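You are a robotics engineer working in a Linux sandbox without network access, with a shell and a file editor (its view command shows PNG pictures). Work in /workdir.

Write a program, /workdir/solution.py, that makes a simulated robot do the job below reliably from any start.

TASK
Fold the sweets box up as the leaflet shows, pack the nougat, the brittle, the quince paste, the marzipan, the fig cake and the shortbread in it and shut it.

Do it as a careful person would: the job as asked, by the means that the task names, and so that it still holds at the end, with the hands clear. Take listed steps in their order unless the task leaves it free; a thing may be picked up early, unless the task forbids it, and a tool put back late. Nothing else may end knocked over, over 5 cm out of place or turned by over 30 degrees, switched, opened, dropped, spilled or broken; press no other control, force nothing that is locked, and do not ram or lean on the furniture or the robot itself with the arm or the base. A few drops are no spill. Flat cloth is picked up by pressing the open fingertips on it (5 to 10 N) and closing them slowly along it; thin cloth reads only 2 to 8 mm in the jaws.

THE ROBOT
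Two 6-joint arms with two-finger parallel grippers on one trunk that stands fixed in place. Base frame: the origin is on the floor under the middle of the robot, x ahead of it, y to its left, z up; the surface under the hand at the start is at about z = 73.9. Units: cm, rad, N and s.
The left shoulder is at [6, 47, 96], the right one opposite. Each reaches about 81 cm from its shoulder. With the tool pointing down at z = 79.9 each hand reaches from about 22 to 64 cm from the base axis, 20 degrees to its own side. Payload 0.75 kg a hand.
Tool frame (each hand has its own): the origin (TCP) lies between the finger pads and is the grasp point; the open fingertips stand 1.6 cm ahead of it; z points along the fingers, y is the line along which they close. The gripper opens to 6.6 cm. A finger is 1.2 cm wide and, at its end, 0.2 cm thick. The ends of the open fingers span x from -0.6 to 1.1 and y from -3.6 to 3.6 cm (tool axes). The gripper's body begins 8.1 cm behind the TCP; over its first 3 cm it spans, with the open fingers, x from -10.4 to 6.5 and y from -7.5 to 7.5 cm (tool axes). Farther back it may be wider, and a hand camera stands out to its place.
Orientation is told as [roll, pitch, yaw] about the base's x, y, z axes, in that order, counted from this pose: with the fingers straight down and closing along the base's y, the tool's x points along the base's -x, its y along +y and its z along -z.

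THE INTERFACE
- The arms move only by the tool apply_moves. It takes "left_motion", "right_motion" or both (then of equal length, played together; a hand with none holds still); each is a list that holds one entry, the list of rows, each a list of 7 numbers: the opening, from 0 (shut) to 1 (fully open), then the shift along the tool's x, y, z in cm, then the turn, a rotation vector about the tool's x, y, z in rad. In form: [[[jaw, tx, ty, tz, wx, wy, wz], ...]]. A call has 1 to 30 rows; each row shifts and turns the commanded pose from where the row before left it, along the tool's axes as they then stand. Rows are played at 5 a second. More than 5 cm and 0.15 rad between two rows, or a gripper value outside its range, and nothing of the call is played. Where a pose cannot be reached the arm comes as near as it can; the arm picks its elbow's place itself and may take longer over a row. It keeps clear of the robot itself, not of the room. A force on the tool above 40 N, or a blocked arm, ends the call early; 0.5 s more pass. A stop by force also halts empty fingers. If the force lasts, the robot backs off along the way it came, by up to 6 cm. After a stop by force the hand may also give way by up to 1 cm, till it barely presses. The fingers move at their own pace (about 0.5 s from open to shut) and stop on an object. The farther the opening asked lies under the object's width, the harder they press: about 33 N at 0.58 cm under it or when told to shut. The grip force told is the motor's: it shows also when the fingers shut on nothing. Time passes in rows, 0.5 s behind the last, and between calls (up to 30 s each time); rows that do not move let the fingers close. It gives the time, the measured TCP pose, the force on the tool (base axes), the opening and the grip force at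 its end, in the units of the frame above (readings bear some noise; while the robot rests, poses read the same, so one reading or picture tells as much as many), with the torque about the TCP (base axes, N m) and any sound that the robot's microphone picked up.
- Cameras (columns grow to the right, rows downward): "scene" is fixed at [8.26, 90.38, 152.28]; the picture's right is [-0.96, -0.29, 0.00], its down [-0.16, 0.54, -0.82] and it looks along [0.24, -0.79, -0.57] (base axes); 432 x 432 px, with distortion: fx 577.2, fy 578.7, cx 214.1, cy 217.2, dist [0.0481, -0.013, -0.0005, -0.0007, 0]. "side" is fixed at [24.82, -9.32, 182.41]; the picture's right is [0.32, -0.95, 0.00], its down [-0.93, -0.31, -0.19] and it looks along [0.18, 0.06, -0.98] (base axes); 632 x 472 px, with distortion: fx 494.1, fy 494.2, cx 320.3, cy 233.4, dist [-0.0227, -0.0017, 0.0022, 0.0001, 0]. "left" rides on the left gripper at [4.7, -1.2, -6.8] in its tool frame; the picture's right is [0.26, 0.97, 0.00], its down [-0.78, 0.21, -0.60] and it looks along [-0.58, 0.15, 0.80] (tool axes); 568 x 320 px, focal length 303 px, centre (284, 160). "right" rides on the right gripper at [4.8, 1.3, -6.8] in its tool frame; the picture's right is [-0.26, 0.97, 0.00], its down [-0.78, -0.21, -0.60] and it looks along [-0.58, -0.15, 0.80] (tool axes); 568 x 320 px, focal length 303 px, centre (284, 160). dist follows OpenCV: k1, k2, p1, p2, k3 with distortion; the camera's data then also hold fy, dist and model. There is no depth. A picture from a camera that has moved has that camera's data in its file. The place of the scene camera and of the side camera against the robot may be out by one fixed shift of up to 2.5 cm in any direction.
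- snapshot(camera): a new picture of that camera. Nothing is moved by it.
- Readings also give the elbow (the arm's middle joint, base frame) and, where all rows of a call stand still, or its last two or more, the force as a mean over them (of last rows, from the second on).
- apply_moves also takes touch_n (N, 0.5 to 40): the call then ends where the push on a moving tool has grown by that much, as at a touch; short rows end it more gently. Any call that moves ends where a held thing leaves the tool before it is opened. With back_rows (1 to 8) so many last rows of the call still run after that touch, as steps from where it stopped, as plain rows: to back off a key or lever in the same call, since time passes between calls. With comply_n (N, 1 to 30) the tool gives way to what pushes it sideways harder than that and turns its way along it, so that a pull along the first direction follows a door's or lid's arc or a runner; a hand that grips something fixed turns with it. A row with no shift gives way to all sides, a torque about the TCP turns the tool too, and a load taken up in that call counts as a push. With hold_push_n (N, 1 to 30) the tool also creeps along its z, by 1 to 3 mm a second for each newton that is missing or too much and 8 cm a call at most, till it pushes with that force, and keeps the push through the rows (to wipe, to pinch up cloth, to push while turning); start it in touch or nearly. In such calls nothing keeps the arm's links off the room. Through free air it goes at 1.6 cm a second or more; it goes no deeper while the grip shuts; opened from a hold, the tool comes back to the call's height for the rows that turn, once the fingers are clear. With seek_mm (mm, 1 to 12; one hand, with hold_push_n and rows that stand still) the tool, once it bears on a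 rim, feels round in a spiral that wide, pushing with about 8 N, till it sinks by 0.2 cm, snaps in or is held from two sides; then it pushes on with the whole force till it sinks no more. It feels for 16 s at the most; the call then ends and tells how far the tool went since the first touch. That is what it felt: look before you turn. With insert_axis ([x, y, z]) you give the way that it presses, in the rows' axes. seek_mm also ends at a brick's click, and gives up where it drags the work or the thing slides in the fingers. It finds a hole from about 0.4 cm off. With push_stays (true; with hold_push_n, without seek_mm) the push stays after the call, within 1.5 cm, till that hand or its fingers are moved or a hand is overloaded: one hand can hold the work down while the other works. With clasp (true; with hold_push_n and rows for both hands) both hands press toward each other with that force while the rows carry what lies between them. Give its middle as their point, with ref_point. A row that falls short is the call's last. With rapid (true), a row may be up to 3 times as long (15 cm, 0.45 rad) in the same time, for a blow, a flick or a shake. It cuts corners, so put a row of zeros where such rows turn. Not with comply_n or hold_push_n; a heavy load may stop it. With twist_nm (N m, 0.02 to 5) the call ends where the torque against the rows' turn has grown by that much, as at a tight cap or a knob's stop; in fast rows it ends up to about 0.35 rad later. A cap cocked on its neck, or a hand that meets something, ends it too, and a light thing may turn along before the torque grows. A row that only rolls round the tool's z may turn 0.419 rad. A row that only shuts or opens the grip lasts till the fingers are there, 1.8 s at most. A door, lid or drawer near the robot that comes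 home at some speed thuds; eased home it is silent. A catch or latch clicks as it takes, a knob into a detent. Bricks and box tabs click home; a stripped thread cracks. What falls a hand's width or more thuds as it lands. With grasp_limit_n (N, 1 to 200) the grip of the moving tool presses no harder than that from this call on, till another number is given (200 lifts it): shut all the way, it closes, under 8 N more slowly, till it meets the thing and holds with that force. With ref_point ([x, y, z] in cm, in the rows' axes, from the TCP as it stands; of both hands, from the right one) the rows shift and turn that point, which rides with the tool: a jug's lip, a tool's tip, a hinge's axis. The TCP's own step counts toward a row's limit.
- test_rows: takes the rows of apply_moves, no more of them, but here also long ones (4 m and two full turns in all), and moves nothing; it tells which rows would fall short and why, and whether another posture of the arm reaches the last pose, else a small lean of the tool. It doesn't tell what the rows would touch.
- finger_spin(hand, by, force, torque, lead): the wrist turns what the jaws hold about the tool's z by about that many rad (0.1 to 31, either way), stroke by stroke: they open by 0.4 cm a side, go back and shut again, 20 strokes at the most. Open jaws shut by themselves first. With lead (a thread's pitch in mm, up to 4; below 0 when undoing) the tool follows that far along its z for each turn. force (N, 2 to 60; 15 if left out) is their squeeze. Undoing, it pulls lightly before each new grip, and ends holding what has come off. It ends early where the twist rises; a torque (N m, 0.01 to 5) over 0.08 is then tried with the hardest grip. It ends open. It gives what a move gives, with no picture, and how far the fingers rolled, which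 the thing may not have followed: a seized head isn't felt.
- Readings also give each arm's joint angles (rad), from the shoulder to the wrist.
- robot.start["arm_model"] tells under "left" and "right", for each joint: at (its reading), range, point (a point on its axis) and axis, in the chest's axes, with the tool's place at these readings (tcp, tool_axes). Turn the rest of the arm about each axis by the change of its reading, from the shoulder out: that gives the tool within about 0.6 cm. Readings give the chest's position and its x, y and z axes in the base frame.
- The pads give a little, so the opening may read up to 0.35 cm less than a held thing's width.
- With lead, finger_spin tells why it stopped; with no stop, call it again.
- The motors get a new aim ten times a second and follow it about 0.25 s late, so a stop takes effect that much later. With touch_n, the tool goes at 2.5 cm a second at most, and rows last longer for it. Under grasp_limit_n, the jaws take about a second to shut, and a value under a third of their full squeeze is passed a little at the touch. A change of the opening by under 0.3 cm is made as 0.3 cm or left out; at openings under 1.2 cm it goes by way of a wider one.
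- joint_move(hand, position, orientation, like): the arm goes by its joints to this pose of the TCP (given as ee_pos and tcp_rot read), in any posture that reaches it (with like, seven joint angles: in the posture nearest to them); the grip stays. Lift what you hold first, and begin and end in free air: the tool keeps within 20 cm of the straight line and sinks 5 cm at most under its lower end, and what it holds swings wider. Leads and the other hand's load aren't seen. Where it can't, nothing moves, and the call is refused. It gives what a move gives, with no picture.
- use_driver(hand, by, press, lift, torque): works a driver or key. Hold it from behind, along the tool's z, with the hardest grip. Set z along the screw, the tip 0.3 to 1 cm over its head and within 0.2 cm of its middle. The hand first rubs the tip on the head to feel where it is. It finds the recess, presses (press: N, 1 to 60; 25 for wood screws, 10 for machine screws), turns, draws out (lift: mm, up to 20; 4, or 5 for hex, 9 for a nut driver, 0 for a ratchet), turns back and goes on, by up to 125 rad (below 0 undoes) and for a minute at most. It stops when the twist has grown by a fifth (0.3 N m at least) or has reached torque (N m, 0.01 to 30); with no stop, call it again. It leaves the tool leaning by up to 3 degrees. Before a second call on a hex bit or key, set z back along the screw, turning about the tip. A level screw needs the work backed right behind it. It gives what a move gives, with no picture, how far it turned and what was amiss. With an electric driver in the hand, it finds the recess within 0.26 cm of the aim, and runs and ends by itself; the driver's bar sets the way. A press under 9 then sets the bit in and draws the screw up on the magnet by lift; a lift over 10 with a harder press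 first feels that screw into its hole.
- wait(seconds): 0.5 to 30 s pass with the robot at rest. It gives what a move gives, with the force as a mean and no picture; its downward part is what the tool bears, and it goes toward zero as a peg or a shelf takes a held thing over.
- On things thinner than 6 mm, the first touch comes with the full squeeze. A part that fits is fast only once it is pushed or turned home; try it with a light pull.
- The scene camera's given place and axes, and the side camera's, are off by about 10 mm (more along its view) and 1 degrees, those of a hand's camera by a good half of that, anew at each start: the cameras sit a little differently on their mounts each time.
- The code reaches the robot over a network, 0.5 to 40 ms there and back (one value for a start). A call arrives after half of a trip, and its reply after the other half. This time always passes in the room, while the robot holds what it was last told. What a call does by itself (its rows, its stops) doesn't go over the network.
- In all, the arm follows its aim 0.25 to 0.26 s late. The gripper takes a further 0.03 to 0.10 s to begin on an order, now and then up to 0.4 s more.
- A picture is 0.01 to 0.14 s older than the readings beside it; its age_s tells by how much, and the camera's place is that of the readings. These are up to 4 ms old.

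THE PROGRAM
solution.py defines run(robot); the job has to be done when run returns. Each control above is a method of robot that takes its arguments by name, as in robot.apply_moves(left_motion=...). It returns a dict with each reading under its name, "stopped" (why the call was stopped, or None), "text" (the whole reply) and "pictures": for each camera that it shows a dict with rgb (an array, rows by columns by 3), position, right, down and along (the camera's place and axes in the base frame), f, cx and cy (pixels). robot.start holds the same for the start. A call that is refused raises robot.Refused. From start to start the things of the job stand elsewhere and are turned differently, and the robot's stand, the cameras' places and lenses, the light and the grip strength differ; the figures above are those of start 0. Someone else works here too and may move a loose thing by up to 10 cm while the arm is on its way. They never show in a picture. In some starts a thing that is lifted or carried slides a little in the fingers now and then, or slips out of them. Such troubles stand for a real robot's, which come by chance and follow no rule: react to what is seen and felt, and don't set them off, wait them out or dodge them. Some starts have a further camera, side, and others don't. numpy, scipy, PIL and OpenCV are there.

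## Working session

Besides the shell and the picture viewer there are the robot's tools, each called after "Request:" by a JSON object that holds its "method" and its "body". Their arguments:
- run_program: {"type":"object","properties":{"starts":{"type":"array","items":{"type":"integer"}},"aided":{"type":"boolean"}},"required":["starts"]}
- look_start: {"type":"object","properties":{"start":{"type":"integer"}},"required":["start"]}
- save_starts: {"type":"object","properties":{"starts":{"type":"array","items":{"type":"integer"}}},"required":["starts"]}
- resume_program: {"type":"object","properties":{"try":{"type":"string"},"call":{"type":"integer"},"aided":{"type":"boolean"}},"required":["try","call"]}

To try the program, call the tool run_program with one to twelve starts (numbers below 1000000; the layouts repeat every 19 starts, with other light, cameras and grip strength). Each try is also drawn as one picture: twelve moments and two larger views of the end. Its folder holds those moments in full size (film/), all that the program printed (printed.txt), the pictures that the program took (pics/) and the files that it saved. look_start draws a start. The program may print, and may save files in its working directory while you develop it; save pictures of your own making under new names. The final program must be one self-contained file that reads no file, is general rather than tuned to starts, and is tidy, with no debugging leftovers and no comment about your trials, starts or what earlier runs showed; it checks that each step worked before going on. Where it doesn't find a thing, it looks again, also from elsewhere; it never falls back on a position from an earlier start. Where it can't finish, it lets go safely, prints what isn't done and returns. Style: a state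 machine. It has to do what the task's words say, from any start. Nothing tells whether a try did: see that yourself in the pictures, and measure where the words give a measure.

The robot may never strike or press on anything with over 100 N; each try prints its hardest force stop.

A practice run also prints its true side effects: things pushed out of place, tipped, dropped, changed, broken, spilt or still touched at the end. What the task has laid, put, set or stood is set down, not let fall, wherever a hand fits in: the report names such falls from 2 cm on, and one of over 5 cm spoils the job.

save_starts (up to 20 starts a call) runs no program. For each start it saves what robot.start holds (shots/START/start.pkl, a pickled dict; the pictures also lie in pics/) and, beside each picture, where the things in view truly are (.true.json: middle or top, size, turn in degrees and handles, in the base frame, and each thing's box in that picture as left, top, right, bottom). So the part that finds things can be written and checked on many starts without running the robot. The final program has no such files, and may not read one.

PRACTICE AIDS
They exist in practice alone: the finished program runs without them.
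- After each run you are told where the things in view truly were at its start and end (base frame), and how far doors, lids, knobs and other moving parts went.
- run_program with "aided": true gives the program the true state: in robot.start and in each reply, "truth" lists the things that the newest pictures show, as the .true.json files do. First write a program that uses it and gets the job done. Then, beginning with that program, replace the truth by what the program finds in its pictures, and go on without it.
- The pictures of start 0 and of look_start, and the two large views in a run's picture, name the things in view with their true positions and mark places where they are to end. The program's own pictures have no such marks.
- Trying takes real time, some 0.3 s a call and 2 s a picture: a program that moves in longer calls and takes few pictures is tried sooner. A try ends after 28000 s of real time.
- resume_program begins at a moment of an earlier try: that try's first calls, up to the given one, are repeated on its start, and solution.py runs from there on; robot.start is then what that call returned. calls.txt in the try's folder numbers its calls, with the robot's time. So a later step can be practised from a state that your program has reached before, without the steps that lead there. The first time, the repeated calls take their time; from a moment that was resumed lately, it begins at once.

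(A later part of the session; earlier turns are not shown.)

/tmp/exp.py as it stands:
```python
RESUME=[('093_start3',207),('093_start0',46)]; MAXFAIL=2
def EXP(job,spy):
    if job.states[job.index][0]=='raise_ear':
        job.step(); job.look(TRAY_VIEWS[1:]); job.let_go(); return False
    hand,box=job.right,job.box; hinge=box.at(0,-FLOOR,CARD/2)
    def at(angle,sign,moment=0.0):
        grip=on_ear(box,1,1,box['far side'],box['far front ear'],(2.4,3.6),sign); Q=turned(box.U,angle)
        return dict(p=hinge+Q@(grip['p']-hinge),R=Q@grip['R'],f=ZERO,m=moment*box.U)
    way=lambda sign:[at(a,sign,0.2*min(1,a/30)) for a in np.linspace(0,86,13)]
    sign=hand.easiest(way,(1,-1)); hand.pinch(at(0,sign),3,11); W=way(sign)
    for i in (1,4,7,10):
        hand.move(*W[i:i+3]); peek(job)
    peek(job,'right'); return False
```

```bash
cd /workdir; sed -n 1,420p src/d_job.py
```

```text
# ------------------------------------------------------------------------------------------------------ the job

X, Y = vec(1, 0, 0), vec(0, 1, 0)
PARKED = {'left': vec(32, 36, 20), 'right': vec(33, -48, 24)}
STATIONS = {'near side': (41.5, -24.5, 7), 'far side': (35.5, -25.5, 15), 'curling': (38, -25, 0),
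            'front': (34, -13.3, 0), 'lid': (33, -14.5, 14)}
EAR_TURNS = {'back': (-1, (3.5, 4.3), 166, 20, 91), 'front': (1, (2.4, 3.6), 160, 5, 83)}
SPRUNG = {'front wall': 51, 'wall top': 35, 'inner wall': 73, 'near side': 80, 'far side': 80}
ROLLED_IN = {'front wall': 90, 'wall top': 82, 'inner wall': 98, 'near side': 89, 'far side': 89,
             'near front ear': 90, 'far front ear': 90}
LID_AJAR = {'back wall': 45, 'lid': 45, 'flap': 72}
SURVEY_VIEWS = {'right': ((-90, 0, 20, 8), (90, 0, 38, -10), (135, 60, 38, -22), (0, 120, 38, -22), (-45, 0, 38, 8)),
                'left': ((-135, 0, 38, 14), (-135, 300, 38, 14), (-90, 0, 38, 4), (0, 300, 38, 4), (-45, 240, 38, 4),
                         (-45, 240, 38, 14))}
TRAY_VIEWS = ((75, 0, -6), (20, -2, -5), (110, 3, -5), (-20, 0, 0))
FRONT_VIEWS = ((-20, 2, 3), (0, 0, 0), (-45, 0, -3), (45, -5, -3))
LID_VIEWS = ((70, 0, -20), (90, 0, -15), (120, -3, -17), (20, 0, -15))
SHUT_VIEWS = ((-70, 0, 2), (-45, 0, 3), (-100, -2, 3))
SWEET_VIEWS = ((44, 8), (44, 25), (32, 16), (56, 16), (44, 38))


class Job:
    """The states of the job. Each ends with a look at its work, and can begin anew with both hands free."""

    def __init__(self, robot):
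        self.rig = Rig(robot)
        self.left, self.right = self.rig.left, self.rig.right
        self.box, self.cameras, self.sweets = Box(), {}, {}
        self.held_down = self.view = None
        self.states = [('survey',),
                       ('bring', 'near side'), ('raise_ear', 'near'), ('fold_side', 'near'),
                       ('turn_ear', 'near', 'back'), ('turn_ear', 'near', 'front'),
                       ('bring', 'far side'), ('raise_ear', 'far'), ('fold_side', 'far'),
                       ('turn_ear', 'far', 'back'), ('turn_ear', 'far', 'front'),
                       ('bring', 'curling'), ('tip',), ('curl',), ('crease',),
                       ('bring', 'front'), ('roll_in',), ('click',),
                       ('bring', 'lid'), ('raise_lid', 'flat'), ('lift_wing', 'far wing'), ('lift_wing', 'near wing'),
                       ('press', 'flap'), ('press', 'far wing'), ('press', 'near wing'), ('raise_lid', 'folded'),
                       *[('pack', name) for name in SWEETS], ('shut',), ('check',)]
        self.index, self.failures = 0, Counter()

    def step(self):
        """Runs one state. A state may name an earlier one to go back to. False when the job is over."""
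        state = self.states[self.index]
        try:
            earlier = getattr(self, state[0])(*state[1:])
        except Trouble as trouble:
            print(f"{' '.join(state)}: {trouble}")
            earlier = state
            self.let_go()
        if earlier:
            self.failures[state] += 1
            if self.failures[state] > (7 if state == ('roll_in',) else 3):
                self.let_go()
                print('Not done:', ', '.join(' '.join(later) for later in self.states[self.index:]))
                return False
        self.index = self.states.index(earlier) if earlier else self.index + 1
        return self.index < len(self.states)

    def let_go(self):
        """Frees and parks both hands. A move by the joints also sets right a command that a stop has left amiss."""
        self.view = None
        for hand in (self.right, self.left):
            with suppress(Trouble):
                if hand is self.left and self.held_down:
                    self.unhold()
                elif hand.p[2] < 18 or hand.jaw < 1:
                    hand.release(OPEN if hand.opening() > 0.09 else 0, 4)
            with suppress(Trouble):
                hand.rise(PARKED[hand.name][2])
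            with suppress(Trouble):
                self.park(hand)

    def park(self, hand):
        hand.rise(14)
        hand.jump(dict(p=PARKED[hand.name], R=TOOL_DOWN))

    # --- looking

    def picture(self, hand, target, R, distance, lowest):
        """A view of the target from at least that far and that high, or None if the arm cannot get there."""
        camera = self.cameras[hand.name]
        for extra in (0, 4, 8, 12, 18):
            point = camera.aim(target, R, distance + extra)
            body = point['p'] + BODY @ R.T
            if point['p'][2] > lowest and (body[:, 0] < 55 + 0.35 * body[:, 2]).all() and hand.margin([point]) > 0.12:
                hand.rise(lowest, OPEN)
                with suppress(Refusal):
                    hand.jump(point, detour=False)
                    return camera.shoot()
        return None

    def look(self, views=TRAY_VIEWS, hand=None, **creases):
        """Measures the pose of the box, and the creases that are named with how far off they may be."""
        box = self.box
        creases = {name.replace('_', ' '): spread for name, spread in creases.items()}
        lowest = 15 + (LID + WALL) * sin(min(90, self.lid_slope())) * 0.8 * (hand is not self.left)
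        seen = False
        for azimuth, u, v in views:
            R = turned(UP, box['yaw'] + azimuth) @ TOOL_DOWN
            view = self.picture(hand or self.right, box.at(u, v, 0), R, 36, lowest)
            for slack, count in ((1, 70), (7, 300)) if view else ():
                spreads = {name: spread * min(2, slack) for name, spread in creases.items()}
                fit = BoxFit(view, box, dict(x=0.8 * slack, y=0.8 * slack, yaw=2.5 * slack, **spreads))
                if fit.by_area(count).by_edges().quality > 0.65:
                    box.update(fit.values())
                    self.view = view
                    if fit.doubt() < 4.5:
                        return box
                    seen = True
                    break
        if not seen:
            raise Trouble('the box does not look as it should')
        return box

    def survey(self):
        """Finds the blank, and from views of it how each arm and camera truly stands."""
        for hand in (self.left, self.right):
            hand.offsets = np.zeros(6)
            hand.anchor()
            hand.rise(14, OPEN)
            self.cameras[hand.name] = Camera(hand)
        self.park(self.left)
        views = [self.picture(self.right, vec(42, -22, 0), TOOL_DOWN, 44, 20)]
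        if not views[0]:
            raise Trouble('the hand cannot get over the table')
        self.cameras['right'].learn_card(views)
        views[0].refresh()
        self.box = Box(**BoxFit(views[0], Box(x=42, y=-19), dict(x=7, y=7, yaw=25)).by_area(300).values())
        for hand in (self.right, self.left):
            own = [self.picture(hand, self.box.at(0, v, 0), leaning(arc(X, Y, heading), lean, arc(Y, -X, azimuth)), 28, 11)
                   for azimuth, heading, lean, v in SURVEY_VIEWS[hand.name]]
            own = [view for view in own if view]
            self.park(hand)
            self.cameras[hand.name].learn_card(own)
            self.cameras[hand.name].learn_mount(own)
            views += own
        agreeing = calibrate(views, self.box)
        for hand in (self.left, self.right):
            hand.p, hand.R = hand.pose_at(hand.q)
        if min(agreeing) < 4:
            raise Trouble('the views of the blank do not agree')

    # --- moving and holding the box

    def is_at(self, pose, slack=1):
        return norm(self.box.pose[:2] - pose[:2]) < 1.3 * slack and abs(self.box['yaw'] - pose[2]) < 3.5 * slack

    def bring(self, station, slack=1):
        """Moves the box to where the hands reach the work: by a side wall, or dragged while it is flat."""
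        goal = STATIONS[station]
        if not self.view:
            self.look()
        for _ in range(5):
            if self.is_at(goal, slack):
                return
            self.unhold()
            side = next((side for side in ('far', 'near') if self.box[f'{side} side'] > 70), None)
            if side:
                self.take_side(side, goal)
                self.right.release(4, 7)
            else:
                self.drag(goal)
                self.left.move(dict(p=self.left.p + vec(0, 10, 2)))
            self.look()
        if not self.is_at(goal, slack):
            raise Trouble('the box does not stay where it is put')

    def begin(self, views=TRAY_VIEWS, hold=None, **creases):
        """The box as a state finds it: seen afresh after a mishap, at its station, and held down if asked for."""
        if not self.view:
            self.look(views, **creases)
        self.bring(next(state[1] for state in self.states[self.index::-1] if state[0] == 'bring'), 2.5)
        if hold and hold != self.held_down:
            pose = self.box.pose
            self.hold_down(hold)
            self.look(views, **dict.fromkeys(creases, 4))
            if not self.is_at(pose, 2):
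                raise Trouble('the box has moved')
        return self.box

    def drag(self, goal, force=11):
        box, end = self.box, self.box.placed(*goal)
        left, right = Blade(self.left, self.left.heading(box.at(0, 14, 0)), 40), Blade(self.right, X, 0)
        spots = [spot for spot in ((0, 12.6), (-6, 12.6), (-7, 18), (0, 18))
                 if self.left.margin([left.at(b.at(*spot, z)) for b, z in ((box, 9), (box, 0), (end, 0))]) > 0.08]
        tips = {left: spots[0], right: (np.clip(42 - box.at(0, -22, 0)[0], -6, 7), -22)} if spots else {right: (0, -9)}
        count = int(max(norm(end.at(*spot, 0) - box.at(*spot, 0)) for spot in tips.values()) / 1.5) + 2
        ways, ends = {}, {}
        for blade, spot in tips.items():
            points = [between(box, goal, i / count).at(*spot, CARD) for i in range(count + 1)]
            pull = force * (0.42 * unit(points[-1] - points[0]) - UP)
            blade.hover(points[0], 2)
            ways[blade.hand] = [blade.at(points[0], n=2), blade.at(points[0], -force * UP, n=2),
                                *[blade.at(p, pull) for p in points], dict(n=2)]
            ends[blade] = points[-1]
        self.rig.together(ways)
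        lags = {blade: (p - blade.tip()) * vec(1, 1, 0) for blade, p in ends.items()}
        self.rig.together({blade.hand: [dict(p=blade.hand.p + 0.8 * lags[blade], n=3), dict(n=2), dict(f=-force * UP),
                                        blade.at(p, n=2), blade.at(p + 9 * UP)] for blade, p in ends.items()})
        self.box = end

    def hold_down(self, hold):
        self.unhold()
        tip = self.box.at(*hold.place)
        blade = Blade(self.left, -self.box.V if hold.square else self.left.heading(tip), hold.lean)
        blade.hover(tip, 2.5, 9 if hold.square else 12)
        blade.press(tip, 12)
        self.held_down = hold

    def unhold(self):
        if self.held_down:
            self.held_down, p = None, self.left.p
            self.left.move(dict(f=ZERO, n=2), dict(p=p + vec(0, 1, 4)), dict(p=p + vec(0, 12, 10)))

    def take_side(self, side, goal):
        """Takes a side wall and carries the box by it. Returns the sign of the grip."""
        box, s, hand = self.box, SIDES[side], self.right
        count = int(norm(box.pose[:2] - goal[:2]) / 1.5 + abs(box['yaw'] - goal[2]) / 4) + 2

        def way(sign):
            return [on_side(between(box, goal, i / count), s, 88, sign, 0.4) for i in range(count + 1)]

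        sign = hand.easiest(way, (1, -1))
        hand.pinch(on_side(box, s, box[f'{side} side'] + 2, sign), 4, 12)
        hand.move(*way(sign))
        hand.trim(1)
        self.box = box.placed(*goal)
        return sign

    # --- the side walls and their ears

    def pry(self, s, depth):
        """Presses a fingertip against the end of a back ear and lifts it by friction. True if it has not slid off."""
        hand, box, V = self.right, self.box, self.box.V
        blade, edge = Blade(hand, V, 12, OPEN), box.at(12.7 * s, -15.45, 0)
        push = (box.at(7 * s, 18.5, 0) - edge) / (18.5 + 15.45)
        blade.hover(edge - 0.7 * V, 1.5)
        hand.move(blade.at(edge - 0.7 * V + 0.1 * UP, n=3))
        for force in (1, 3, 5):
            if hand.force()[2] < 8:
                hand.move(blade.at(edge - 0.7 * V, -force * UP, n=2))
        low = edge + (blade.tip()[2] - depth) * UP
        hand.move(blade.at(low - 0.7 * V), blade.at(low + 0.5 * V, n=3), blade.at(low + 0.5 * V, 2 * push, n=2))
        touch = blade.tip()
        hand.move(blade.at(touch, 6 * push, n=2),
                  *[blade.at(touch + 5.6 * (V - arc(V, -UP, a)), (6 - a / 20) * arc(push, -UP, a))
                    for a in np.linspace(0, 32, 7)], {})
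        tip = blade.tip()
        hand.move(blade.at(tip - 0.5 * V, n=3), blade.at(edge - 1.5 * V + tip[2] * UP, n=2))
        return (tip - touch) @ V < 1.55

    def raise_ear(self, side):
        """Pries a back ear off the table, then gets a fingertip under it and bends it up."""
        s, name, hand = SIDES[side], f'{side} back ear', self.right
        box = self.begin(hold=blank_hold(7 * s))
        any(self.pry(s, depth) for depth in (0, 0.1, -0.06))
        blade = Blade(hand, box.V, 22, OPEN)

        def at(v, z, force=0, n=2):
            return blade.at(box.at(12.7 * s, v, z), force * box.V, n=n)

        hand.move(at(-16.7, 0.8, n=3), at(-16.6, 0.45))
        hand.trim(1)
        hand.move(at(-14.8, 0.45), at(-12.2, 1.3, 1), at(-10.9, 3, 1.5, 3), at(-9.6, 3.5, 1.5), {}, at(-15, 4), at(-17, 7))
        box[name] = 40
        return None if self.look(**{name: 25})[name] > 35 else ('raise_ear', side)

    def fold_side(self, side):
        """Takes the raised ear and by it folds the side wall well past upright, so that it stays."""
        s, name, ear, hand = SIDES[side], f'{side} side', f'{side} back ear', self.right
        box = self.begin(hold=blank_hold(7 * s), **{name: 35, ear: 30})
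        if box[name] > 74:
            return None
        if box[name] < 30 and box[ear] < 30:
            return 'raise_ear', side
        side_angle, ear_angle, where = box[name], box[ear], (1.4, 3.0)
        slant = angle_of(sin(side_angle), cos(side_angle) * sin(ear_angle))

        def way(sign):
            rising = [on_ear(box, s, -1, side_angle + t * (88 - side_angle), ear_angle * (1 - t), where, sign,
                             slant * (1 - t), -12 * t) for t in np.linspace(0, 1, 5)]
            return rising + [on_ear(box, s, -1, a, 0, where, sign, 0, -12 * (a < 115), f=-(2 + 0.12 * (a - 90)) * UP,
                                    m=-s * box.V * 0.4 * (a - 70) / 70) for a in np.linspace(97, 138, 7)]

        sign = hand.easiest(way, (1, -1))
        hand.pinch(way(sign)[0], 3.5, 9)
        hand.move(*way(sign)[1:])
        hand.check_pinch()
        self.rig.call('wait', seconds=6)
        hand.move(*[on_ear(box, s, -1, a, 0, where, sign, f=ZERO) for a in np.linspace(131, 82, 7)])
        hand.release(2.5, 8)
        box.update({name: 80, ear: 0})
        if self.look(**{name: 15, ear: 10})[name] < 72:
            raise Trouble('the side wall has not stayed up')
        return None

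    def turn_ear(self, side, end):
        """Turns an ear in. The back ears, on which the back wall could jam, go farther and longer."""
        s, name, hand = SIDES[side], f'{side} {end} ear', self.right
        way_end, where, top, rows, rest = EAR_TURNS[end]
        box = self.begin(hold=blank_hold(7 * s if end == 'back' else 2 - 3 * s), **{name: 40})
        upright = box[f'{side} side']

        def way(sign):
            return [on_ear(box, s, way_end, upright + (88 - upright) * min(1, 3 * t), box[name] + t * (top - box[name]),
                           where, sign) for t in np.linspace(0, 1, 9)]

        sign = hand.easiest(way, (1, -1))
        hand.pinch(way(sign)[0], 3.5, 11, 4)
        hand.move(*way(sign)[1:], dict(n=rows))
        hand.check_pinch()
        hand.move(*[on_ear(box, s, way_end, 84, a, where, sign) for a in np.linspace(top - 10, rest, 4)])
        hand.release(2.5, 7)
        box[name] = rest
        if self.look(**{name: 25})[name] < 45:
            raise Trouble('the ear has not stayed turned in')
        box[name] = rest

    # --- the front wall

    def tip(self):
        """Tips the tray onto its back wall by a front ear. That crease then keeps the lid off the table."""
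        self.unhold()
        hand, box = self.right, self.begin()
        hinge = box.at(0, -FLOOR, CARD / 2)

        def at(angle, sign, moment=0.0):
            grip = on_ear(box, 1, 1, box['far side'], box['far front ear'], (2.4, 3.6), sign)
            Q = turned(box.U, angle)
            return dict(p=hinge + Q @ (grip['p'] - hinge), R=Q @ grip['R'], f=ZERO, m=moment * box.U)

        def way(sign):
            return [at(a, sign, 0.2 * min(1, a / 30)) for a in np.linspace(0, 86, 13)]

        sign = hand.easiest(way, (1, -1))
        hand.pinch(at(0, sign), 3, 11)
        hand.move(*way(sign)[1:], dict(n=15), *[at(a, sign) for a in np.linspace(79, 0, 12)])
        hand.release(2.5, 7)
        box.update({'back wall': 22, 'lid': 8})
        self.look(LID_VIEWS, back_wall=12, lid=8)
        if box['back wall'] + box['lid'] < 20:
            raise Trouble('the lid has not stayed up')

    def hold_floor(self):
        """The right hand holds the floor down, leaving room for the left one at the front."""
        hand, box = self.right, self.box
        R = leaning(box.V, 28, box.U)
        point = dict(p=box.at(-2, -2.5, 0.55), R=R if R[:, 0] @ box.V > 0 else flipped(R))
        hand.hover(dict(point, p=point['p'] + 4 * UP), 0, 18)
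        hand.move(dict(point, n=2), dict(f=-7 * UP, n=2))
        hand.move(dict(f=-np.clip(25 - hand.force()[2], 7, 18) * UP, n=2))

    def curl(self):
        """The right hand lifts the tray, the left one gets under the inner wall and raises the front."""
        left, right = self.left, self.right
        if self.begin(FRONT_VIEWS, front_wall=15, inner_wall=8)['front wall'] > 22:
            return
        sign = self.take_side('near', STATIONS['curling'])
        box = self.box
        blade = Blade(left, -box.V, 48, OPEN)
        blade.hover(box.at(-3, 23.5, 0), 3)
        right.move(dict(on_side(box, -1, 88, sign, 6), n=4))
        left.move(blade.at(box.at(-3, 22, 1.6)), blade.at(box.at(-3, 18, 1.6), n=3))
        right.move(dict(on_side(box, -1, 88, sign, 1), n=4))
        right.release(4, 7)
        self.hold_floor()
        way = []
        for angle in (15, 25, 35, 45, 55, 65, 73, 73, 73):
            p, normal = under_inner_wall(box, -3, angle, 12, 3)
            way.append(blade.at(p, (2 + angle / 60) * normal))
        left.move(*way, blade.at(box.at(-3, 16, 7), n=3), blade.at(box.at(-3, 21, 7), n=2), blade.at(box.at(-3, 27, 13)),
                  blade.at(box.at(-6, 45, 16)))
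        right.move(dict(f=ZERO, n=2))
        box['front wall'] = 33
        if self.look(FRONT_VIEWS, front_wall=15, inner_wall=6)['front wall'] < 22:
            raise Trouble('the front wall has not stayed up')

    def crease(self):
        """Takes the inner wall, rolls it over to break its crease, and by it brings the box to the left hand."""
        hand, goal = self.right, STATIONS['front']
        box = self.begin(FRONT_VIEWS, front_wall=15, inner_wall=35)
        if box['inner wall'] > 55:
            return None
        if box['front wall'] < 15:
            return 'curl',
        front = box['front wall']

        def way(option):
            sign, slope = option
            p, R = on_inner_wall(box, front, front + box['inner wall'], sign)['p'], on_inner_wall(box, front, slope, sign)['R']
            return [dict(p=p - 4.5 * R[:, 2], R=R), dict(p=p, R=R),
                    *[on_inner_wall(box, front, a, sign, m=0.25 * box.U, f=-3 * UP) for a in np.linspace(slope + 6, 146, 10)],
                    *[on_inner_wall(box, a, 146, sign, m=0.35 * box.U, f=-9 * UP) for a in np.linspace(front, 14, 3)]]

        slope = next((slope for slope in (62, 66, 70) if max(hand.margin(way((s, slope))[:2]) for s in (1, -1)) > 0.03), 74)
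        option = hand.easiest(way, [(1, slope), (-1, slope)])
        sign = option[0]
        hand.pinch(way(option)[1], 4.5, 8, 4.5)
        hand.move(*way(option)[2:], dict(n=20))
        hand.check_pinch()
        hand.move(*[on_inner_wall(box, 14 + 16 * t, 141 - 41 * t, sign, f=ZERO) for t in np.linspace(0, 1, 6)],
                  *[on_inner_wall(between(box, goal, t), 30, 100, sign) for t in np.arange(1, 9) / 8])
        hand.trim(1)
        hand.release(3, 8)
        self.box = box.placed(*goal)
        self.box.update({'front wall': 23, 'wall top': 1, 'inner wall': 74})
        if self.look(FRONT_VIEWS, front_wall=10, inner_wall=20)['inner wall'] < 55:
            raise Trouble('the inner wall has not stayed bent')
        return None

    def roll_in(self):
        """Rolls the inner wall in over the ears and gets its tabs into their slots."""
        box = self.begin(FRONT_VIEWS, front_wall=30, inner_wall=15)
        if box['front wall'] > 78:
            return
        self.hold_floor()
        front = box['front wall']
```

```bash
cd /workdir; sed -n 420,830p src/d_job.py
```

```text
        front = box['front wall']
        box.update(SPRUNG)
        self.fork(front)
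        self.seat_tabs()
        self.left.release(OPEN, 11)
        self.left.move(dict(p=self.left.p + 5 * box.V, jaw=0, ramp=True))
        self.press_home(-3)
        self.left.move(dict(p=self.left.p + vec(0, 12, 6)))
        self.right.move(dict(f=ZERO, n=3))
        self.right.release(0.5, 5)
        box.update(ROLLED_IN, **{'front wall': 85})
        with suppress(Trouble):
            if self.look(FRONT_VIEWS[:2], front_wall=20)['front wall'] > 78:
                return
        box.update(SPRUNG)
        raise Trouble('the front has sprung open')

    def fork(self, front):
        """One finger of the left hand raises the front wall, the other rolls the inner wall down; then they squeeze."""
        hand, box = self.left, self.box

        def at(v, z, lean, jaw, push=0, down=0, n=4):
            """Placed by the outer fingertip."""
            blade = Blade(hand, -box.V, lean)
            half = (jaw / 2 + 0.1) * blade.up
            return dict(p=box.at(-4.5, v, z) + half, R=blade.R, jaw=jaw, f=-push * box.V - down * UP, ramp=True,
                        m=np.cross(half, push * box.V - down * UP) / 100, n=n)

        def under(angle, push=0, n=1):
            return at(FLOOR + 4.1 * cos(angle) + 0.2, max(0.7, 4.1 * sin(angle)), 44, OPEN, push, n=n)

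        def inner_tip():
            p, R = hand.pose()
            return (p - R[:, 1] * np.sign(R[:, 1] @ box.V) * (hand.opening() / 2 + 0.1))[2]

        def roll(point):
            """False if the wall has snapped on between the fingers, which stops the move."""
            with suppress(Slip):
                hand.move(point)
                return True
            self.right.move(dict(f=-10 * UP, n=2))
            return False

        edge = FLOOR + WALL * cos(front), WALL * sin(front)
        hand.hover(at(edge[0] + 1.7, edge[1] + 0.3, 44, OPEN, n=1), OPEN, 12)
        hand.move(at(edge[0] + 1, max(0.7, edge[1] - 1.2), 44, OPEN, n=2), under(front - 10, n=3),
                  *[under(a, a / 22) for a in np.linspace(front, 86, 9)],
                  at(10.6, 4, 44, OPEN, 4, n=2), at(10.6, 4, 44, 4.2, 3, 1), at(10.7, 4.4, 20, 3.7, 1, 5))
        for lean, force in [(12, 11), (5, 15), (3, 15)] + [(3, 18)] * 4 + [(3, 20)] * 8:
            z = inner_tip()
            jaw = max(2.6, 0.6 + 3.1 * np.sqrt(1 - np.clip((5.8 - z) / 3, 0, 0.9) ** 2))
            roll(at(10.7, max(1, z - 0.3 - jaw * sin(lean)), lean, jaw, 0, force if z > 1.8 else 8, 3))
            if z < 1.8:
                break
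        if inner_tip() > 2.5:
            raise Trouble('the inner wall does not go down')
        any(roll(at(10.75, 1, 0, 1.6, 0, 0, 3)) for _ in range(3))

    def seat_tabs(self):
        """While the left hand holds the front together, the right one presses it down so that the tabs go in.

        It presses with the back of a finger, from so far round that its body stays clear of the side wall.
        """
        left, right, box = self.left, self.right, self.box
        with suppress(Slip):
            left.move(dict(jaw=0, n=7), grasp_limit_n=8)
        right.move(dict(f=ZERO, n=2), dict(p=right.p + 8 * UP + 6 * box.U))
        box['y'] += box.local(left.pose()[0])[1] - EAR_CREASE
        thumb, top = Blade(right, arc(box.V, -box.U, 32), 64), box.at(7.3, 10.9, 5.2)
        thumb.R = max((thumb.R, flipped(thumb.R)), key=lambda R: right.margin([dict(p=top, R=R)]) - 0.2 * R[0, 0])
        right.move(thumb.at(top + 4 * UP - 3 * box.V))
        for tip in (top, top - 0.3 * box.V):
            right.move(dict(f=ZERO, n=2), thumb.at(tip + 1.7 * UP, n=2))
            right.trim()
            with suppress(Slip):
                thumb.press(tip, 5)
            for reading in (23, 29):
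                with suppress(Slip):
                    thumb.bear(tip, reading)
                    right.move(dict(n=5))

    def press_home(self, u):
        """Presses on the inner edge of the front. True if the tabs have clicked."""
        hand, box = self.left, self.box
        tip = box.at(u, 8.7, 5.25)
        blade = Blade(hand, hand.heading(tip), 56)
        blade.hover(tip, 2, 11)
        blade.press(tip, 12)
        for reading in (26, 34):
            blade.bear(tip, reading)
            hand.move(dict(n=3))
        hand.move(blade.at(tip, n=3), blade.at(tip + 2 * UP + box.V), blade.at(tip + 5 * UP + 4 * box.V))
        return 'click' in self.rig.heard

    def click(self):
        """Makes sure that the front stands, and that its tabs have clicked home."""
        box = self.begin(FRONT_VIEWS, front_wall=30)
        if box['front wall'] < 78:
            box.update(SPRUNG)
            self.rig.heard = ''
            return 'roll_in',
        if 'click' not in self.rig.heard:
            if not any(self.press_home(u) for u in (-1, 2, -4)):
                raise Trouble('the tabs have not clicked')
            self.left.move(dict(p=self.left.p + vec(0, 12, 4)))
            self.view = None
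        box.update(ROLLED_IN)
        return None

    # --- the lid

    def lid_slope(self):
        return self.box['back wall'] + self.box['lid']

    def flap_grip(self):
        """The angle at which to take the flap: its own, but so steep that the hand's body clears the table."""
        return max(self.box['flap'], 28 - self.lid_slope())

    def lid_clearance(self):
        return 9 + (LID + WALL) * sin(self.lid_slope())

    def raise_lid(self, stage):
        """Swings the lid up by its flap, so that it stays high enough for a hand to get at it."""
        hand, box = self.right, self.begin(LID_VIEWS, FLOOR_HOLD, back_wall=10, lid=12)
        now = vec(box['back wall'], box['lid'], self.flap_grip())
        top, rest = vec(30, 72, min(62, box['flap'])), vec(max(10, box['back wall']), 16, box['flap'])

        def swing(option, a, b, count):
            return [Lid(box, *at[:2]).grip('flap', at[2], (2.3, 0), *option) for at in np.linspace(a, b, count)]

        option = hand.easiest(lambda option: swing(option, now, top, 13), [(1, 0), (-1, 0), (1, -20), (-1, -20)])
        way = swing(option, now, top, 13)
        hand.pinch(way[0], 5 if stage == 'flat' else 3.5, self.lid_clearance() + 3, 4.5)
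        hand.move(*way[1:], dict(n=10))
        hand.check_pinch()
        hand.move(*swing(option, top, rest, 7)[1:])
        hand.release(3.5, 6)
        box['lid'] = 19
        self.look(LID_VIEWS, back_wall=10, lid=10)
        if self.lid_slope() < 18:
            raise Trouble('the lid has not stayed up')

    def lift_wing(self, part):
        """Takes a wing of the raised lid from its end and bends it up."""
        hand = self.right
        box = self.begin(LID_VIEWS, FLOOR_HOLD, back_wall=10, lid=12, **{part: 30})
        if box[part] > 45:
            return None
        lid = Lid(box, box['back wall'], box['lid'])

        def way(option):
            return [lid.grip(part, a, (1.4, 14.5), *option, m=lid.axis(part) * 0.4 * min(1, a / 60))
                    for a in np.linspace(max(0, box[part]), 126, 12)]

        option = max(((sign, slant) for sign in (1, -1) for slant in (70, 78, 86)), key=lambda o: hand.margin(way(o)))
        if hand.margin(way(option)) < 0.06:
            return 'raise_lid', 'flat'
        hand.pinch(way(option)[0], 5, self.lid_clearance(), 5.5)
        hand.move(*way(option)[1:], dict(n=5))
        hand.check_pinch()
        hand.move(*[lid.grip(part, a, (1.4, 14.5), *option, f=ZERO) for a in np.linspace(118, 68, 6)])
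        hand.release(3, 6)
        box[part] = 64
        if self.look(LID_VIEWS, back_wall=8, lid=8, **{part: 20})[part] < 40:
            raise Trouble('the wing has not stayed up')
        box[part] = 64
        return None

    def press(self, part):
        """Lays the lid on the table and bends a wing or the flap far over.

        A wing is pressed nearly flat, so that it stays upright and finds its way into the box. The flap keeps some of
        its spring, by which it will hold the lid shut.
        """
        hand, wing = self.right, part != 'flap'
        box = self.begin(LID_VIEWS, FLOOR_HOLD, back_wall=10, lid=12, **{part: 30})
        if wing and box[part] < 30:
            return 'lift_wing', part
        flat, where = Lid(box, 0, 0), {'flap': (2.3, 0), 'far wing': (2.8, 9.5), 'near wing': (2.8, 11)}[part]
        first, bend, rest = (84, 139, 90) if wing else (self.flap_grip(), 131, 71)

        def way(sign):
            down = [Lid(box, box['back wall'] * (1 - t), box['lid'] * (1 - t))
                    .grip(part, first + min(1, 1.3 * t) * (84 - first), where, sign) for t in np.linspace(0, 1, 7)]
            return down + [flat.grip(part, a, where, sign, f=-max(0, a / 10 - 8) * UP,
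                                     m=flat.axis(part) * (a - 79) / 240) for a in np.linspace(90, bend, 8)]

        def pressing(angle, force, n=1):
            return dict(p=flat.grip(part, angle, where, sign)['p'], f=-force * UP, n=n)

        sign = hand.easiest(way, (1, -1))
        hand.pinch(way(sign)[0], 5.5, self.lid_clearance() + 3, 4)
        hand.move(*way(sign)[1:])
        hand.check_pinch()
        if wing:
            hand.move(pressing(146, 8), pressing(154, 10), pressing(160, 12), pressing(163, 12, 2), grasp_limit_n=9)
            for force in (17, 22):
                if hand.pose()[0][2] > 0.85 and hand.force()[2] < 24:
                    hand.move(pressing(163, force, 2))
        self.rig.call('wait', seconds=5)
        hand.move(*[pressing(150, 6, 2)] * wing,
                  *[flat.grip(part, a, where, sign, f=ZERO) for a in np.linspace(bend - 7, rest + 2, 6)], grasp_limit_n=200)
        hand.release(2.5, 6)
        box.update({part: rest, 'back wall': 5, 'lid': -5})
        if self.look(LID_VIEWS, back_wall=4, lid=4, **{part: 12})[part] < rest - 18:
            raise Trouble(f'the {part} has not stayed upright')
        box[part] = rest
        return None

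    # --- the sweets

    def packed(self, name):
        """Where the latest look at the box shows the sweet in it, or None."""
        found = find_sweet(self.view, SWEETS[name], self.box.at(0, 0, CARD), 11)
        return found if found.score > 0.3 and np.abs(self.box.local(found.p)).max() < FLOOR else None

    def in_slot(self, name, found):
        return bool(found) and norm(self.box.local(found.p)[:2] - SWEETS[name].slot) < 2

    def find(self, name):
        """Where a sweet lies on the table; all that are seen on the way are noted."""
        for x, y in SWEET_VIEWS:
            if name in self.sweets:
                break
            view = self.picture(self.left, vec(x, y, 0), TOOL_DOWN, 38, 14)
            for other, sweet in SWEETS.items() if view else ():
                found = find_sweet(view, sweet, vec(44, 14, 0), 32)
                if found.score > 0.3 and np.abs(self.box.local(found.p)).max() > FLOOR:
                    self.sweets[other] = found
        if name not in self.sweets:
            raise Trouble(f'the {name} is not to be seen')
        return self.sweets.pop(name)

    def way_to_pack(self, sweet, found):
        """The waypoints from a grasp of the sweet to just over its slot, and the width of that grasp.

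        The hand has to lean to reach the slot, so it takes the sweet with as nearly that lean as it can.
        """
        hand, box, (u, v) = self.left, self.box, sweet.slot
        lean = next((lean for lean in range(12, 45, 3) if hand.margin(
            [dict(p=box.at(u, v - 0.5, z), R=leaning(-box.V, lean, box.U)) for z in (8, 1)]) > 0.03), 45)
        setting, options = leaning(-box.V, lean, box.U), []
        for turn in (0, 90, 180, 270) if sweet.length < 5.5 else (0, 180):
            for skew in (0, -12, 12):
                heading = arc(X, Y, found.yaw + turn + skew)
                if heading @ hand.heading(found.p) > -0.2:
                    options += [(abs(lean - own) + 1.5 * abs(skew) + 4 * (turn % 180 > 0), own, heading,
                                 sweet.length if turn % 180 else sweet.width) for own in range(0, 46, 3)]
        for _, own, heading, width in sorted(options, key=lambda option: option[0]):
            R, over = leaning(heading, own, np.cross(UP, heading)), 6.6 + abs(sin(lean - own)) * sweet.length / 2
            if hand.margin([dict(p=found.p + z * UP, R=R) for z in (8, 0.6)]) < 0.03:
                continue
            if np.abs(box.local(found.p)).max() < FLOOR:
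                lanes = [[found.p + over * UP]]
            else:
                lanes = [[found.p + 3.8 * UP, box.at(lane, 19, 4.2), box.at(lane, 15.5, over)] for lane in (max(u, 0), 6)]
                lanes.append([found.p + over * UP, box.at(6, 15.5, over)])
            for lane in lanes:
                route = [found.p + 0.65 * UP, *lane, box.at(u, v, over), box.at(u, v, 3.4)]
                for turn in range(2, len(route) - 1):
                    way = [dict(p=p, R=R if i < turn else setting) for i, p in enumerate(route)]
                    if hand.margin(way, 0) > 0.02:
                        return way, width
        raise Trouble('the sweet is out of reach')

    def close_in(self, name, found):
        """Measures the sweet from near by, brings the open fingers over it and makes sure that it is still there."""
        hand, camera, sweet = self.left, self.cameras['left'], SWEETS[name]
        for _ in range(3):
            closing = self.way_to_pack(sweet, found)[0][0]['R'][:, 1]
            views = (self.picture(hand, found.p + UP, leaning(np.cross(closing, UP), lean, closing), 19, 8) for lean in (0, 12, 24))
            view = next(filter(None, views), None)
            before, found = found, find_sweet(view, sweet, found.p, 13) if view else found
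            if found.score < 0.25:
                raise Trouble(f'the {name} is not where it was')
            if norm(found.p - before.p) < 3:
                way, width = self.way_to_pack(sweet, found)
                hand.jump(dict(way[0], p=found.p + 8 * UP))
                hand.hover(dict(way[0], p=found.p + 3.3 * UP), min(OPEN, width + 2.2), 8)
                close = find_sweet(camera.shoot(), sweet, found.p, 1.5)
                if close.score > 0.2 and norm(close.p - found.p) < 1.2 and abs(sin(close.yaw - found.yaw)) < 0.25:
                    return way, width
        raise Trouble(f'the {name} does not keep its place')

    def pack(self, name):
        hand = self.left
        if self.held_down:
            self.unhold()
            self.view = None
        self.begin()
        found = self.packed(name)
        if self.in_slot(name, found):
            return
        way, width = self.close_in(name, found or self.find(name))
        hand.move(dict(way[0], n=3))
        hand.move(dict(jaw=0, n=6), grasp_limit_n=5)
        gripped = hand.opening()
        if not -1.4 < gripped - width < 0.9:
            raise Trouble(f'the {name} is not in the fingers')
        try:
            hand.move(*way[1:])
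            hand.trim()
        except Trouble:
            if hand.opening() > gripped - 0.8:
                hand.move(dict(p=hand.p + (way[-2]['p'] - hand.p) * UP), dict(way[0], p=way[0]['p'] + 6 * UP), dict(way[0], n=4))
            raise
        hand.move(dict(p=hand.p - 2.7 * UP, n=4), {})
        hand.move(dict(jaw=min(OPEN, gripped + 1), n=3), way[-2], dict(p=way[-2]['p'] + 24 * self.box.V + 4 * UP), grasp_limit_n=200)
        self.look()
        if not self.in_slot(name, self.packed(name)):
            raise Trouble(f'the {name} is not in its place')

    # --- shutting

    def behind_lid(self, v, z, lean, jaw=0, force=0, n=1):
        """A waypoint for the right hand with its lower fingertip behind the back wall and its upper one on the lid."""
        blade = Blade(self.right, self.box.V, lean, jaw)
        blade.R = turned(self.box.U, lean - 66) @ Blade(self.right, self.box.V, 66).R
        return blade.at(self.box.at(0, v, z), force * self.box.V, jaw=jaw, ramp=True, n=n)

    def shut(self):
        """The right hand pushes the back wall up and tips the lid over. It stays there till the lid holds by itself."""
        hand, at = self.right, self.behind_lid
        box = self.begin(LID_VIEWS, FRONT_HOLD, back_wall=10, lid=12)
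        lid = Lid(box, box['back wall'], box['lid'])
        _, v, z = box.local(lid.hinge + 16.5 * lid.along - 1.5 * lid.inside)
        v, z = min(v, -24), min(z, 13)
        hand.hover(at(v - 10, z, 66), 0, self.lid_clearance() + 2)
        hand.move(at(v, z, 66), at(-24, 13, 66), at(-18, 13, 66), at(-15.5, 9, 66, n=3), at(-14.5, 4.3, 66, n=4),
                  at(-10.4, 4.2, 66, 0, 2, 6))
        if box.local(hand.pose()[0])[1] < -11.5:
            raise Trouble('the back wall does not come up')
        self.held_down = None
        try:
            hand.move(at(-10.4, 4.2, 66, OPEN, 2, 5), at(-10.6, 4.2, 25, OPEN, n=8))
            self.left.move(dict(f=ZERO, n=2), dict(p=box.at(0, 10.5, 6)), dict(p=box.at(0, 14, 7)))
            if any(self.tuck(depth) and self.press_lid() for depth in (0, 0.5, 1)):
                hand.move(dict(p=hand.p - 3 * box.V + 3 * UP, f=ZERO, n=3), dict(p=hand.p - 6 * box.V + 14 * UP))
                return
            hand.move(at(-10.6, 4.2, 66, OPEN, n=10), at(-15, 4.3, 66, n=8), at(-30, 12, 66, n=10))
            raise Trouble('the lid does not stay shut')
        except Trouble:
            box.update(LID_AJAR)
            raise

    def tuck(self, depth):
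        """The left hand bends the flap in and draws it down behind the front. True if the lid then comes down freely."""
        left, right, box = self.left, self.right, self.box
        finger = Blade(left, left.heading(box.at(0, 8.8, 0)), 56)

        def on_flap(v, z, n=1):
            return finger.at(box.at(0, v, z), n=n)

        def on_lid(lean, force=0, n=1):
            return self.behind_lid(-10.6, 4.2, lean, OPEN, force, n)

        right.move(on_lid(24, n=3))
        left.hover(on_flap(12.4, 11.6), 0, 10)
        self.rig.together({left: [on_flap(9.7, 9.6, 4), on_flap(7.5 - depth, 7.9, 6), on_flap(7.9 - depth, 5.3, 7)],
                           right: [on_lid(24), on_lid(23, 2, 6), on_lid(18, 2, 7)]})
        try:
            right.move(on_lid(12, 1, 5), touch_n=22)
            left.move(on_flap(11.5, 7.7, 4))
            right.move(on_lid(8, n=4), touch_n=22)
            return True
        except Trouble:
            self.rig.together({left: [on_flap(13, 8.5, 6)], right: [on_lid(24, n=6)]})
            return False

    def press_lid(self):
        """Presses the lid home, lets it go and looks at it. True if it has stayed shut."""
        left, box = self.left, self.box
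        top = box.at(0, 7.5, 5.3)
        finger = Blade(left, left.heading(top), 38)
        finger.hover(top, 3)
        finger.press(top, 14)
        self.rig.call('wait', seconds=8)
        self.right.move(self.behind_lid(-10.6, 4.2, 25, OPEN, n=4))
        left.move(finger.at(top, n=2), finger.at(top + 2 * UP, n=4), finger.at(top + 10 * UP + 12 * box.V))
        self.rig.call('wait', seconds=4)
        return self.is_shut()

    def is_shut(self):
        self.box.update({'back wall': 88, 'lid': 84, 'flap': 88})
        with suppress(Trouble):
            self.look(SHUT_VIEWS, self.left, back_wall=5, lid=14)
            return self.lid_slope() > 171
        return False

    def check(self):
        """With both hands away, the lid is still shut."""
        self.let_go()
        if not self.is_shut():
            print('The lid does not look shut.')
        self.park(self.left)


def run(robot):
    job = Job(robot)
    while job.step():
        pass
```

```bash
cd /workdir; ls runs/112_start1016 runs/112_start1016/snaps | head -150; cat dev/stage.sh; cat dev/harness.py 2>/dev/null | head -120; cat dev/exp.py
```

```text
runs/112_start1016:
calls.txt
dbg.txt
film
film.png
pics
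printed.txt
snaps
solution.py
states

runs/112_start1016/snaps:
1.pkl
105.pkl
107.pkl
109.pkl
11.pkl
111.pkl
119.pkl
13.pkl
131.pkl
133.pkl
135.pkl
148.pkl
155.pkl
17.pkl
170.pkl
172.pkl
185.pkl
187.pkl
19.pkl
199.pkl
2.pkl
201.pkl
209.pkl
21.pkl
221.pkl
23.pkl
234.pkl
246.pkl
25.pkl
27.pkl
272.pkl
277.pkl
291.pkl
31.pkl
314.pkl
321.pkl
324.pkl
327.pkl
332.pkl
335.pkl
338.pkl
346.pkl
350.pkl
354.pkl
362.pkl
373.pkl
380.pkl
392.pkl
404.pkl
415.pkl
428.pkl
442.pkl
45.pkl
455.pkl
468.pkl
472.pkl
475.pkl
477.pkl
482.pkl
491.pkl
494.pkl
499.pkl
5.pkl
508.pkl
511.pkl
515.pkl
524.pkl
527.pkl
532.pkl
541.pkl
544.pkl
549.pkl
558.pkl
561.pkl
566.pkl
575.pkl
583.pkl
60.pkl
608.pkl
629.pkl
650.pkl
658.pkl
666.pkl
67.pkl
7.pkl
700.pkl
702.pkl
708.pkl
710.pkl
81.pkl
9.pkl
94.pkl
#!/bin/bash
# usage: dev/stage.sh "RESUME=('091_start3',120); STOP=('curl',); MAXFAIL=2"
cd /workdir; dev/build.sh && (cat dev/final.py dev/harness.py; echo "$1") > solution.py && python3 -m py_compile solution.py


# ---- development harness (not part of the final program)
import pickle, time, os, traceback
RESUME = None
STOP = None
np.set_printoptions(precision=2, suppress=True, linewidth=220, legacy='1.25')
def dbg(*a):
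    with open('dbg.txt', 'a') as f: f.write(' '.join(map(str, a)) + '\n')
TRUE = {'near': 'right', 'far': 'left'}
def true_name(k):
    w = k.split(); n = ' '.join(TRUE.get(x, x) for x in w)
    return 'lid flap' if k == 'flap' else n.replace('wing', 'lid wing')
def short(k): return ''.join(w[0] for w in k.split())
class Spy:
    def __init__(s, robot, start): s.r, s.start, s.Refused, s.n, s.job, s.truth, s.pics = robot, start, robot.Refused, 0, None, {}, 0
    def __getattr__(s, control):
        def call(**k):
            s.n += 1
            try: r = getattr(s.r, control)(**k)
            except s.Refused as e: s.n -= 1; dbg('-', control, 'REFUSED', e); raise
            fr = [f.name for f in traceback.extract_stack()[:-1] if f.name not in ('call', 'play', 'move', 'step', 'run', '<module>', '<listcomp>', '<lambda>')][-2:]
            if control == 'snapshot':
                s.truth = {t['name'].replace('sweets box ', ''): t for t in r.get('truth', [])}; s.pics += 1
                pickle.dump(dict(cam=k['camera'], pic=r['pictures'][k['camera']], read={a: b for a, b in r.items() if a not in ('pictures', 'text', 'truth')}, truth=s.truth), open(f'snaps/{s.n}.pkl', 'wb'))
            elif s.job:
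                s.job.rig.reply.update(r); out = []
                for h in (s.job.left, s.job.right):
                    if h.name + '_motion' in k or k.get('hand') == h.name:
                        p, R = h.pose(); e = '' if 'hand' in k else f'e{(p - h.p).round(1)}'
                        out.append(f"{h.name[0]}{s.job.box.local(p).round(1)}{e} F{h.force().round().astype(int)} j{h.opening()} g{h.reading('finger_force')}" + (f" T{h.reading('torque')}" if TORQUE else ''))
                dbg(s.n, f"{r['time_s']:.0f}s", '.'.join(fr), *out, r['stopped'] or '', *[l for l in r['text'].splitlines() if not l.startswith(('left_', 'right_', 'time_s', 'chest', 'left joints', 'right joints', 'stops so far'))])
            return r
        return call
def true_state(T):
    b = T.get('sweets box'); out = f"{b['centre'][:2]} {(b['yaw']) % 360 - 180:.1f} t{b.get('tilt')}" if b else ''
    return out + ' ' + ' '.join(f"{short(k)}={T[true_name(k)]['now']:.0f}" for k in BOX_KEYS[3:] if abs(T.get(true_name(k), {}).get('now', 0)) > 1)
HAND = ('offsets', 'bias', 'jaw', 'q', 'sent', 'slack', 'f', 'm', 'p', 'R')
def run(robot):
    os.makedirs('snaps', exist_ok=True); os.makedirs('states', exist_ok=True); t0 = time.time()
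    saved = RESUME and min([dict(pickle.load(open('/workdir/runs/%s/states/%d.pkl' % r, 'rb')), call=r[1]) for r in RESUME],
                           key=lambda d: abs(d['reply']['time_s'] - robot.start['time_s']) + norm(vec(*d['reply']['right_ee_pos']) - robot.start['right_ee_pos']))
    spy = Spy(robot, dict(robot.start, **({**saved['reply'], 'arm_model': saved['model']} if saved else {})))
    job = spy.job = Job(spy)
    if saved:
        spy.n = saved['call']; job.box = Box(**saved['box']); job.index, job.failures, job.held_down, job.rig.heard = saved['rest']
        job.index = job.states.index(saved['state']) if saved['state'] in job.states else job.index
        job.sweets = {k: Sighting(*v) for k, v in saved['sweets'].items()}
        for h in (job.left, job.right):
            vars(h).update(saved[h.name]); c = job.cameras[h.name] = Camera.__new__(Camera); vars(c).update(saved['cam' + h.name], hand=h)
        if saved['state'][0] != 'pack': job.view = True
    edges = BoxFit.by_edges
    def by_edges(fit, *a):
        edges(fit, *a)
        if fit.keys: dbg(f"   fit {spy.n} q{fit.quality:.2f} n{fit.matched} d{fit.doubt():.1f}", *[f'{short(k)}={v:.1f}' for k, v in fit.values().items()], '| TRUE', true_state(spy.truth))
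        return fit
    BoxFit.by_edges = by_edges
    G = Job.step.__globals__; finder, cal = G['find_sweet'], G['calibrate']
    def find(view, sweet, *a):
        f = finder(view, sweet, *a); n = [k for k, v in SWEETS.items() if v is sweet][0]; t = spy.truth.get(n)
        dbg(f'   sweet {spy.n} {n} {f.p.round(1)} {f.yaw:.0f} s{f.score:.2f}', *(['err', (f.p - t['centre'])[:2].round(1), round((f.yaw - t['yaw'] + 90) % 180 - 90), 'tilt', t.get('tilt')] if t else []))
        return f
    def calib(views, box):
        r = cal(views, box); dbg('   calibrated', r, len(views), box.pose, '| TRUE', true_state(spy.truth), *[np.degrees(h.offsets).round(1) for h in (job.left, job.right)]); return r
    G['find_sweet'], G['calibrate'] = find, calib
    G['print'] = lambda *a: (dbg('!!!', *a), __import__('builtins').print(*[str(x)[:130] for x in a]))
    try:
        while EXP(job, spy) if EXP else True:
            state = job.states[job.index]
            d = dict(model=spy.start['arm_model'], reply={k: v for k, v in job.rig.reply.items() if k not in ('pictures', 'truth')}, box=dict(job.box), state=state,
                     rest=(job.index, job.failures, job.held_down and tuple(job.held_down), job.rig.heard), sweets={k: tuple(v) for k, v in job.sweets.items()})
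            for h in (job.left, job.right):
                d[h.name] = {k: getattr(h, k) for k in HAND}
                if h.name in job.cameras: d['cam' + h.name] = {k: v for k, v in vars(job.cameras[h.name]).items() if k != 'hand'}
            pickle.dump(d, open(f'states/{spy.n}.pkl', 'wb'))
            dbg(f"=== {state} call {spy.n} sim {job.rig.reply['time_s']:.0f} real {time.time() - t0:.0f} at {time.strftime('%H:%M:%S')} pics {spy.pics}")
            if STOP and state[:len(STOP)] == STOP or sum(job.failures.values()) >= MAXFAIL or not job.step(): break
    except Exception as e:
        dbg(traceback.format_exc()); print('CRASH', repr(e))
    finally:
        dbg(f"=== end call {spy.n} sim {job.rig.reply['time_s']:.0f} real {time.time() - t0:.0f} at {time.strftime('%H:%M:%S')}")
MAXFAIL = 99
TORQUE = False
EXP = None
def peek(job, *cams, need='wall top'):
    for cam in cams or ('scene', 'left', 'right'):
        job.rig.robot.snapshot(camera=cam)
        if need in job.rig.robot.truth: break
    T = job.rig.robot.truth; dbg('   peek', job.rig.robot.n, cam, true_state(T), *[f"{short(k)}:{T[k]['now']}" for k in ('front wall', 'wall top', 'inner wall') if k in T])
MAXFAIL=7
def wrap(cls,name,before=False):
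    f=getattr(cls,name)
    def g(s,*a,**k):
        job=JOB[0]; on=job.states[job.index][0] in('roll_in','click')
        if on and before: peek(job)
        r=f(s,*a,**k)
        if on and not before:
            peek(job); R=job.right.pose()[1]; dbg('   after',name,'right lean',np.degrees(np.arccos(-R[2,2])).round(1))
        return r
    setattr(cls,name,g)
JOB=[]
wrap(Blade,'bear'); wrap(Blade,'press',True); wrap(Job,'fork')
def EXP(job,spy):
    JOB[:]=[job]; return True
```

```bash
cd /workdir; grep -n "shut" runs/112_start1016/dbg.txt | head; grep -n "shut" runs/112_start1007/dbg.txt | head
```

```text
622:=== ('shut',) call 575 sim 868 real 2064 at 23:03:17 pics 82
633:586 882s shut.hover r[ -0.  -40.3   6.3]e[-0.1  0.1 -0.2] F[-4  2  2] j0.0 g21.5 
635:588 888s _run_code.shut r[  0.7 -10.6   5.1]e[ 0.7 -0.1  0.8] F[ 4 -3  2] j0.0 g21.2 
636:589 891s _run_code.shut r[ 0.9 -7.4  6.7]e[0.8 0.2 1. ] F[1 0 5] j6.52 g0.1 
637:590 893s _run_code.shut l[ 0.1 13.8  6.8]e[ 0.1 -0.2 -0.2] F[ 2 -4 -4] j0.0 g19.4 
698:651 1016s _run_code.shut r[ -0.  -30.   12.1]e[-0.  -0.1 -0. ] F[-5  2  1] j0.0 g22.0 
699:!!! shut: the lid does not stay shut
704:=== ('shut',) call 655 sim 1023 real 2505 at 23:10:39 pics 86
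718:669 1040s shut.hover r[ -0.2 -33.8  13.2]e[-0.2  0.   0. ] F[0 1 1] j0.0 g21.7 
721:672 1046s _run_code.shut r[  0.4 -10.3   4.6]e[0.4 0.2 0.3] F[ 5 -2 -4] j0.0 g22.2 
648:=== ('shut',) call 602 sim 915 real 2197 at 23:05:31 pics 81
659:613 928s shut.hover r[  0.2 -40.4   6.4]e[ 0.2 -0.1 -0.2] F[-4  3  3] j0.0 g18.0 
662:616 935s _run_code.shut r[  0.3 -10.4   5.2]e[0.3 0.  0.8] F[ 2 -6  4] j0.0 g18.3 
663:617 938s _run_code.shut r[ 0.1 -7.6  6.1]e[ 0.2 -0.1  0.4] F[-1 -2  4] j6.56 g0.1 
664:618 940s _run_code.shut l[-0.1 13.8  6.8]e[-0.1 -0.2 -0.2] F[ 1 -4 -4] j0.0 g19.5 
686:640 980s _run_code.shut r[ -0.8 -13.9  19.5]e[-0.3 -0.2 -0.1] F[ 1  0 -3] j6.56 g0.0 
```

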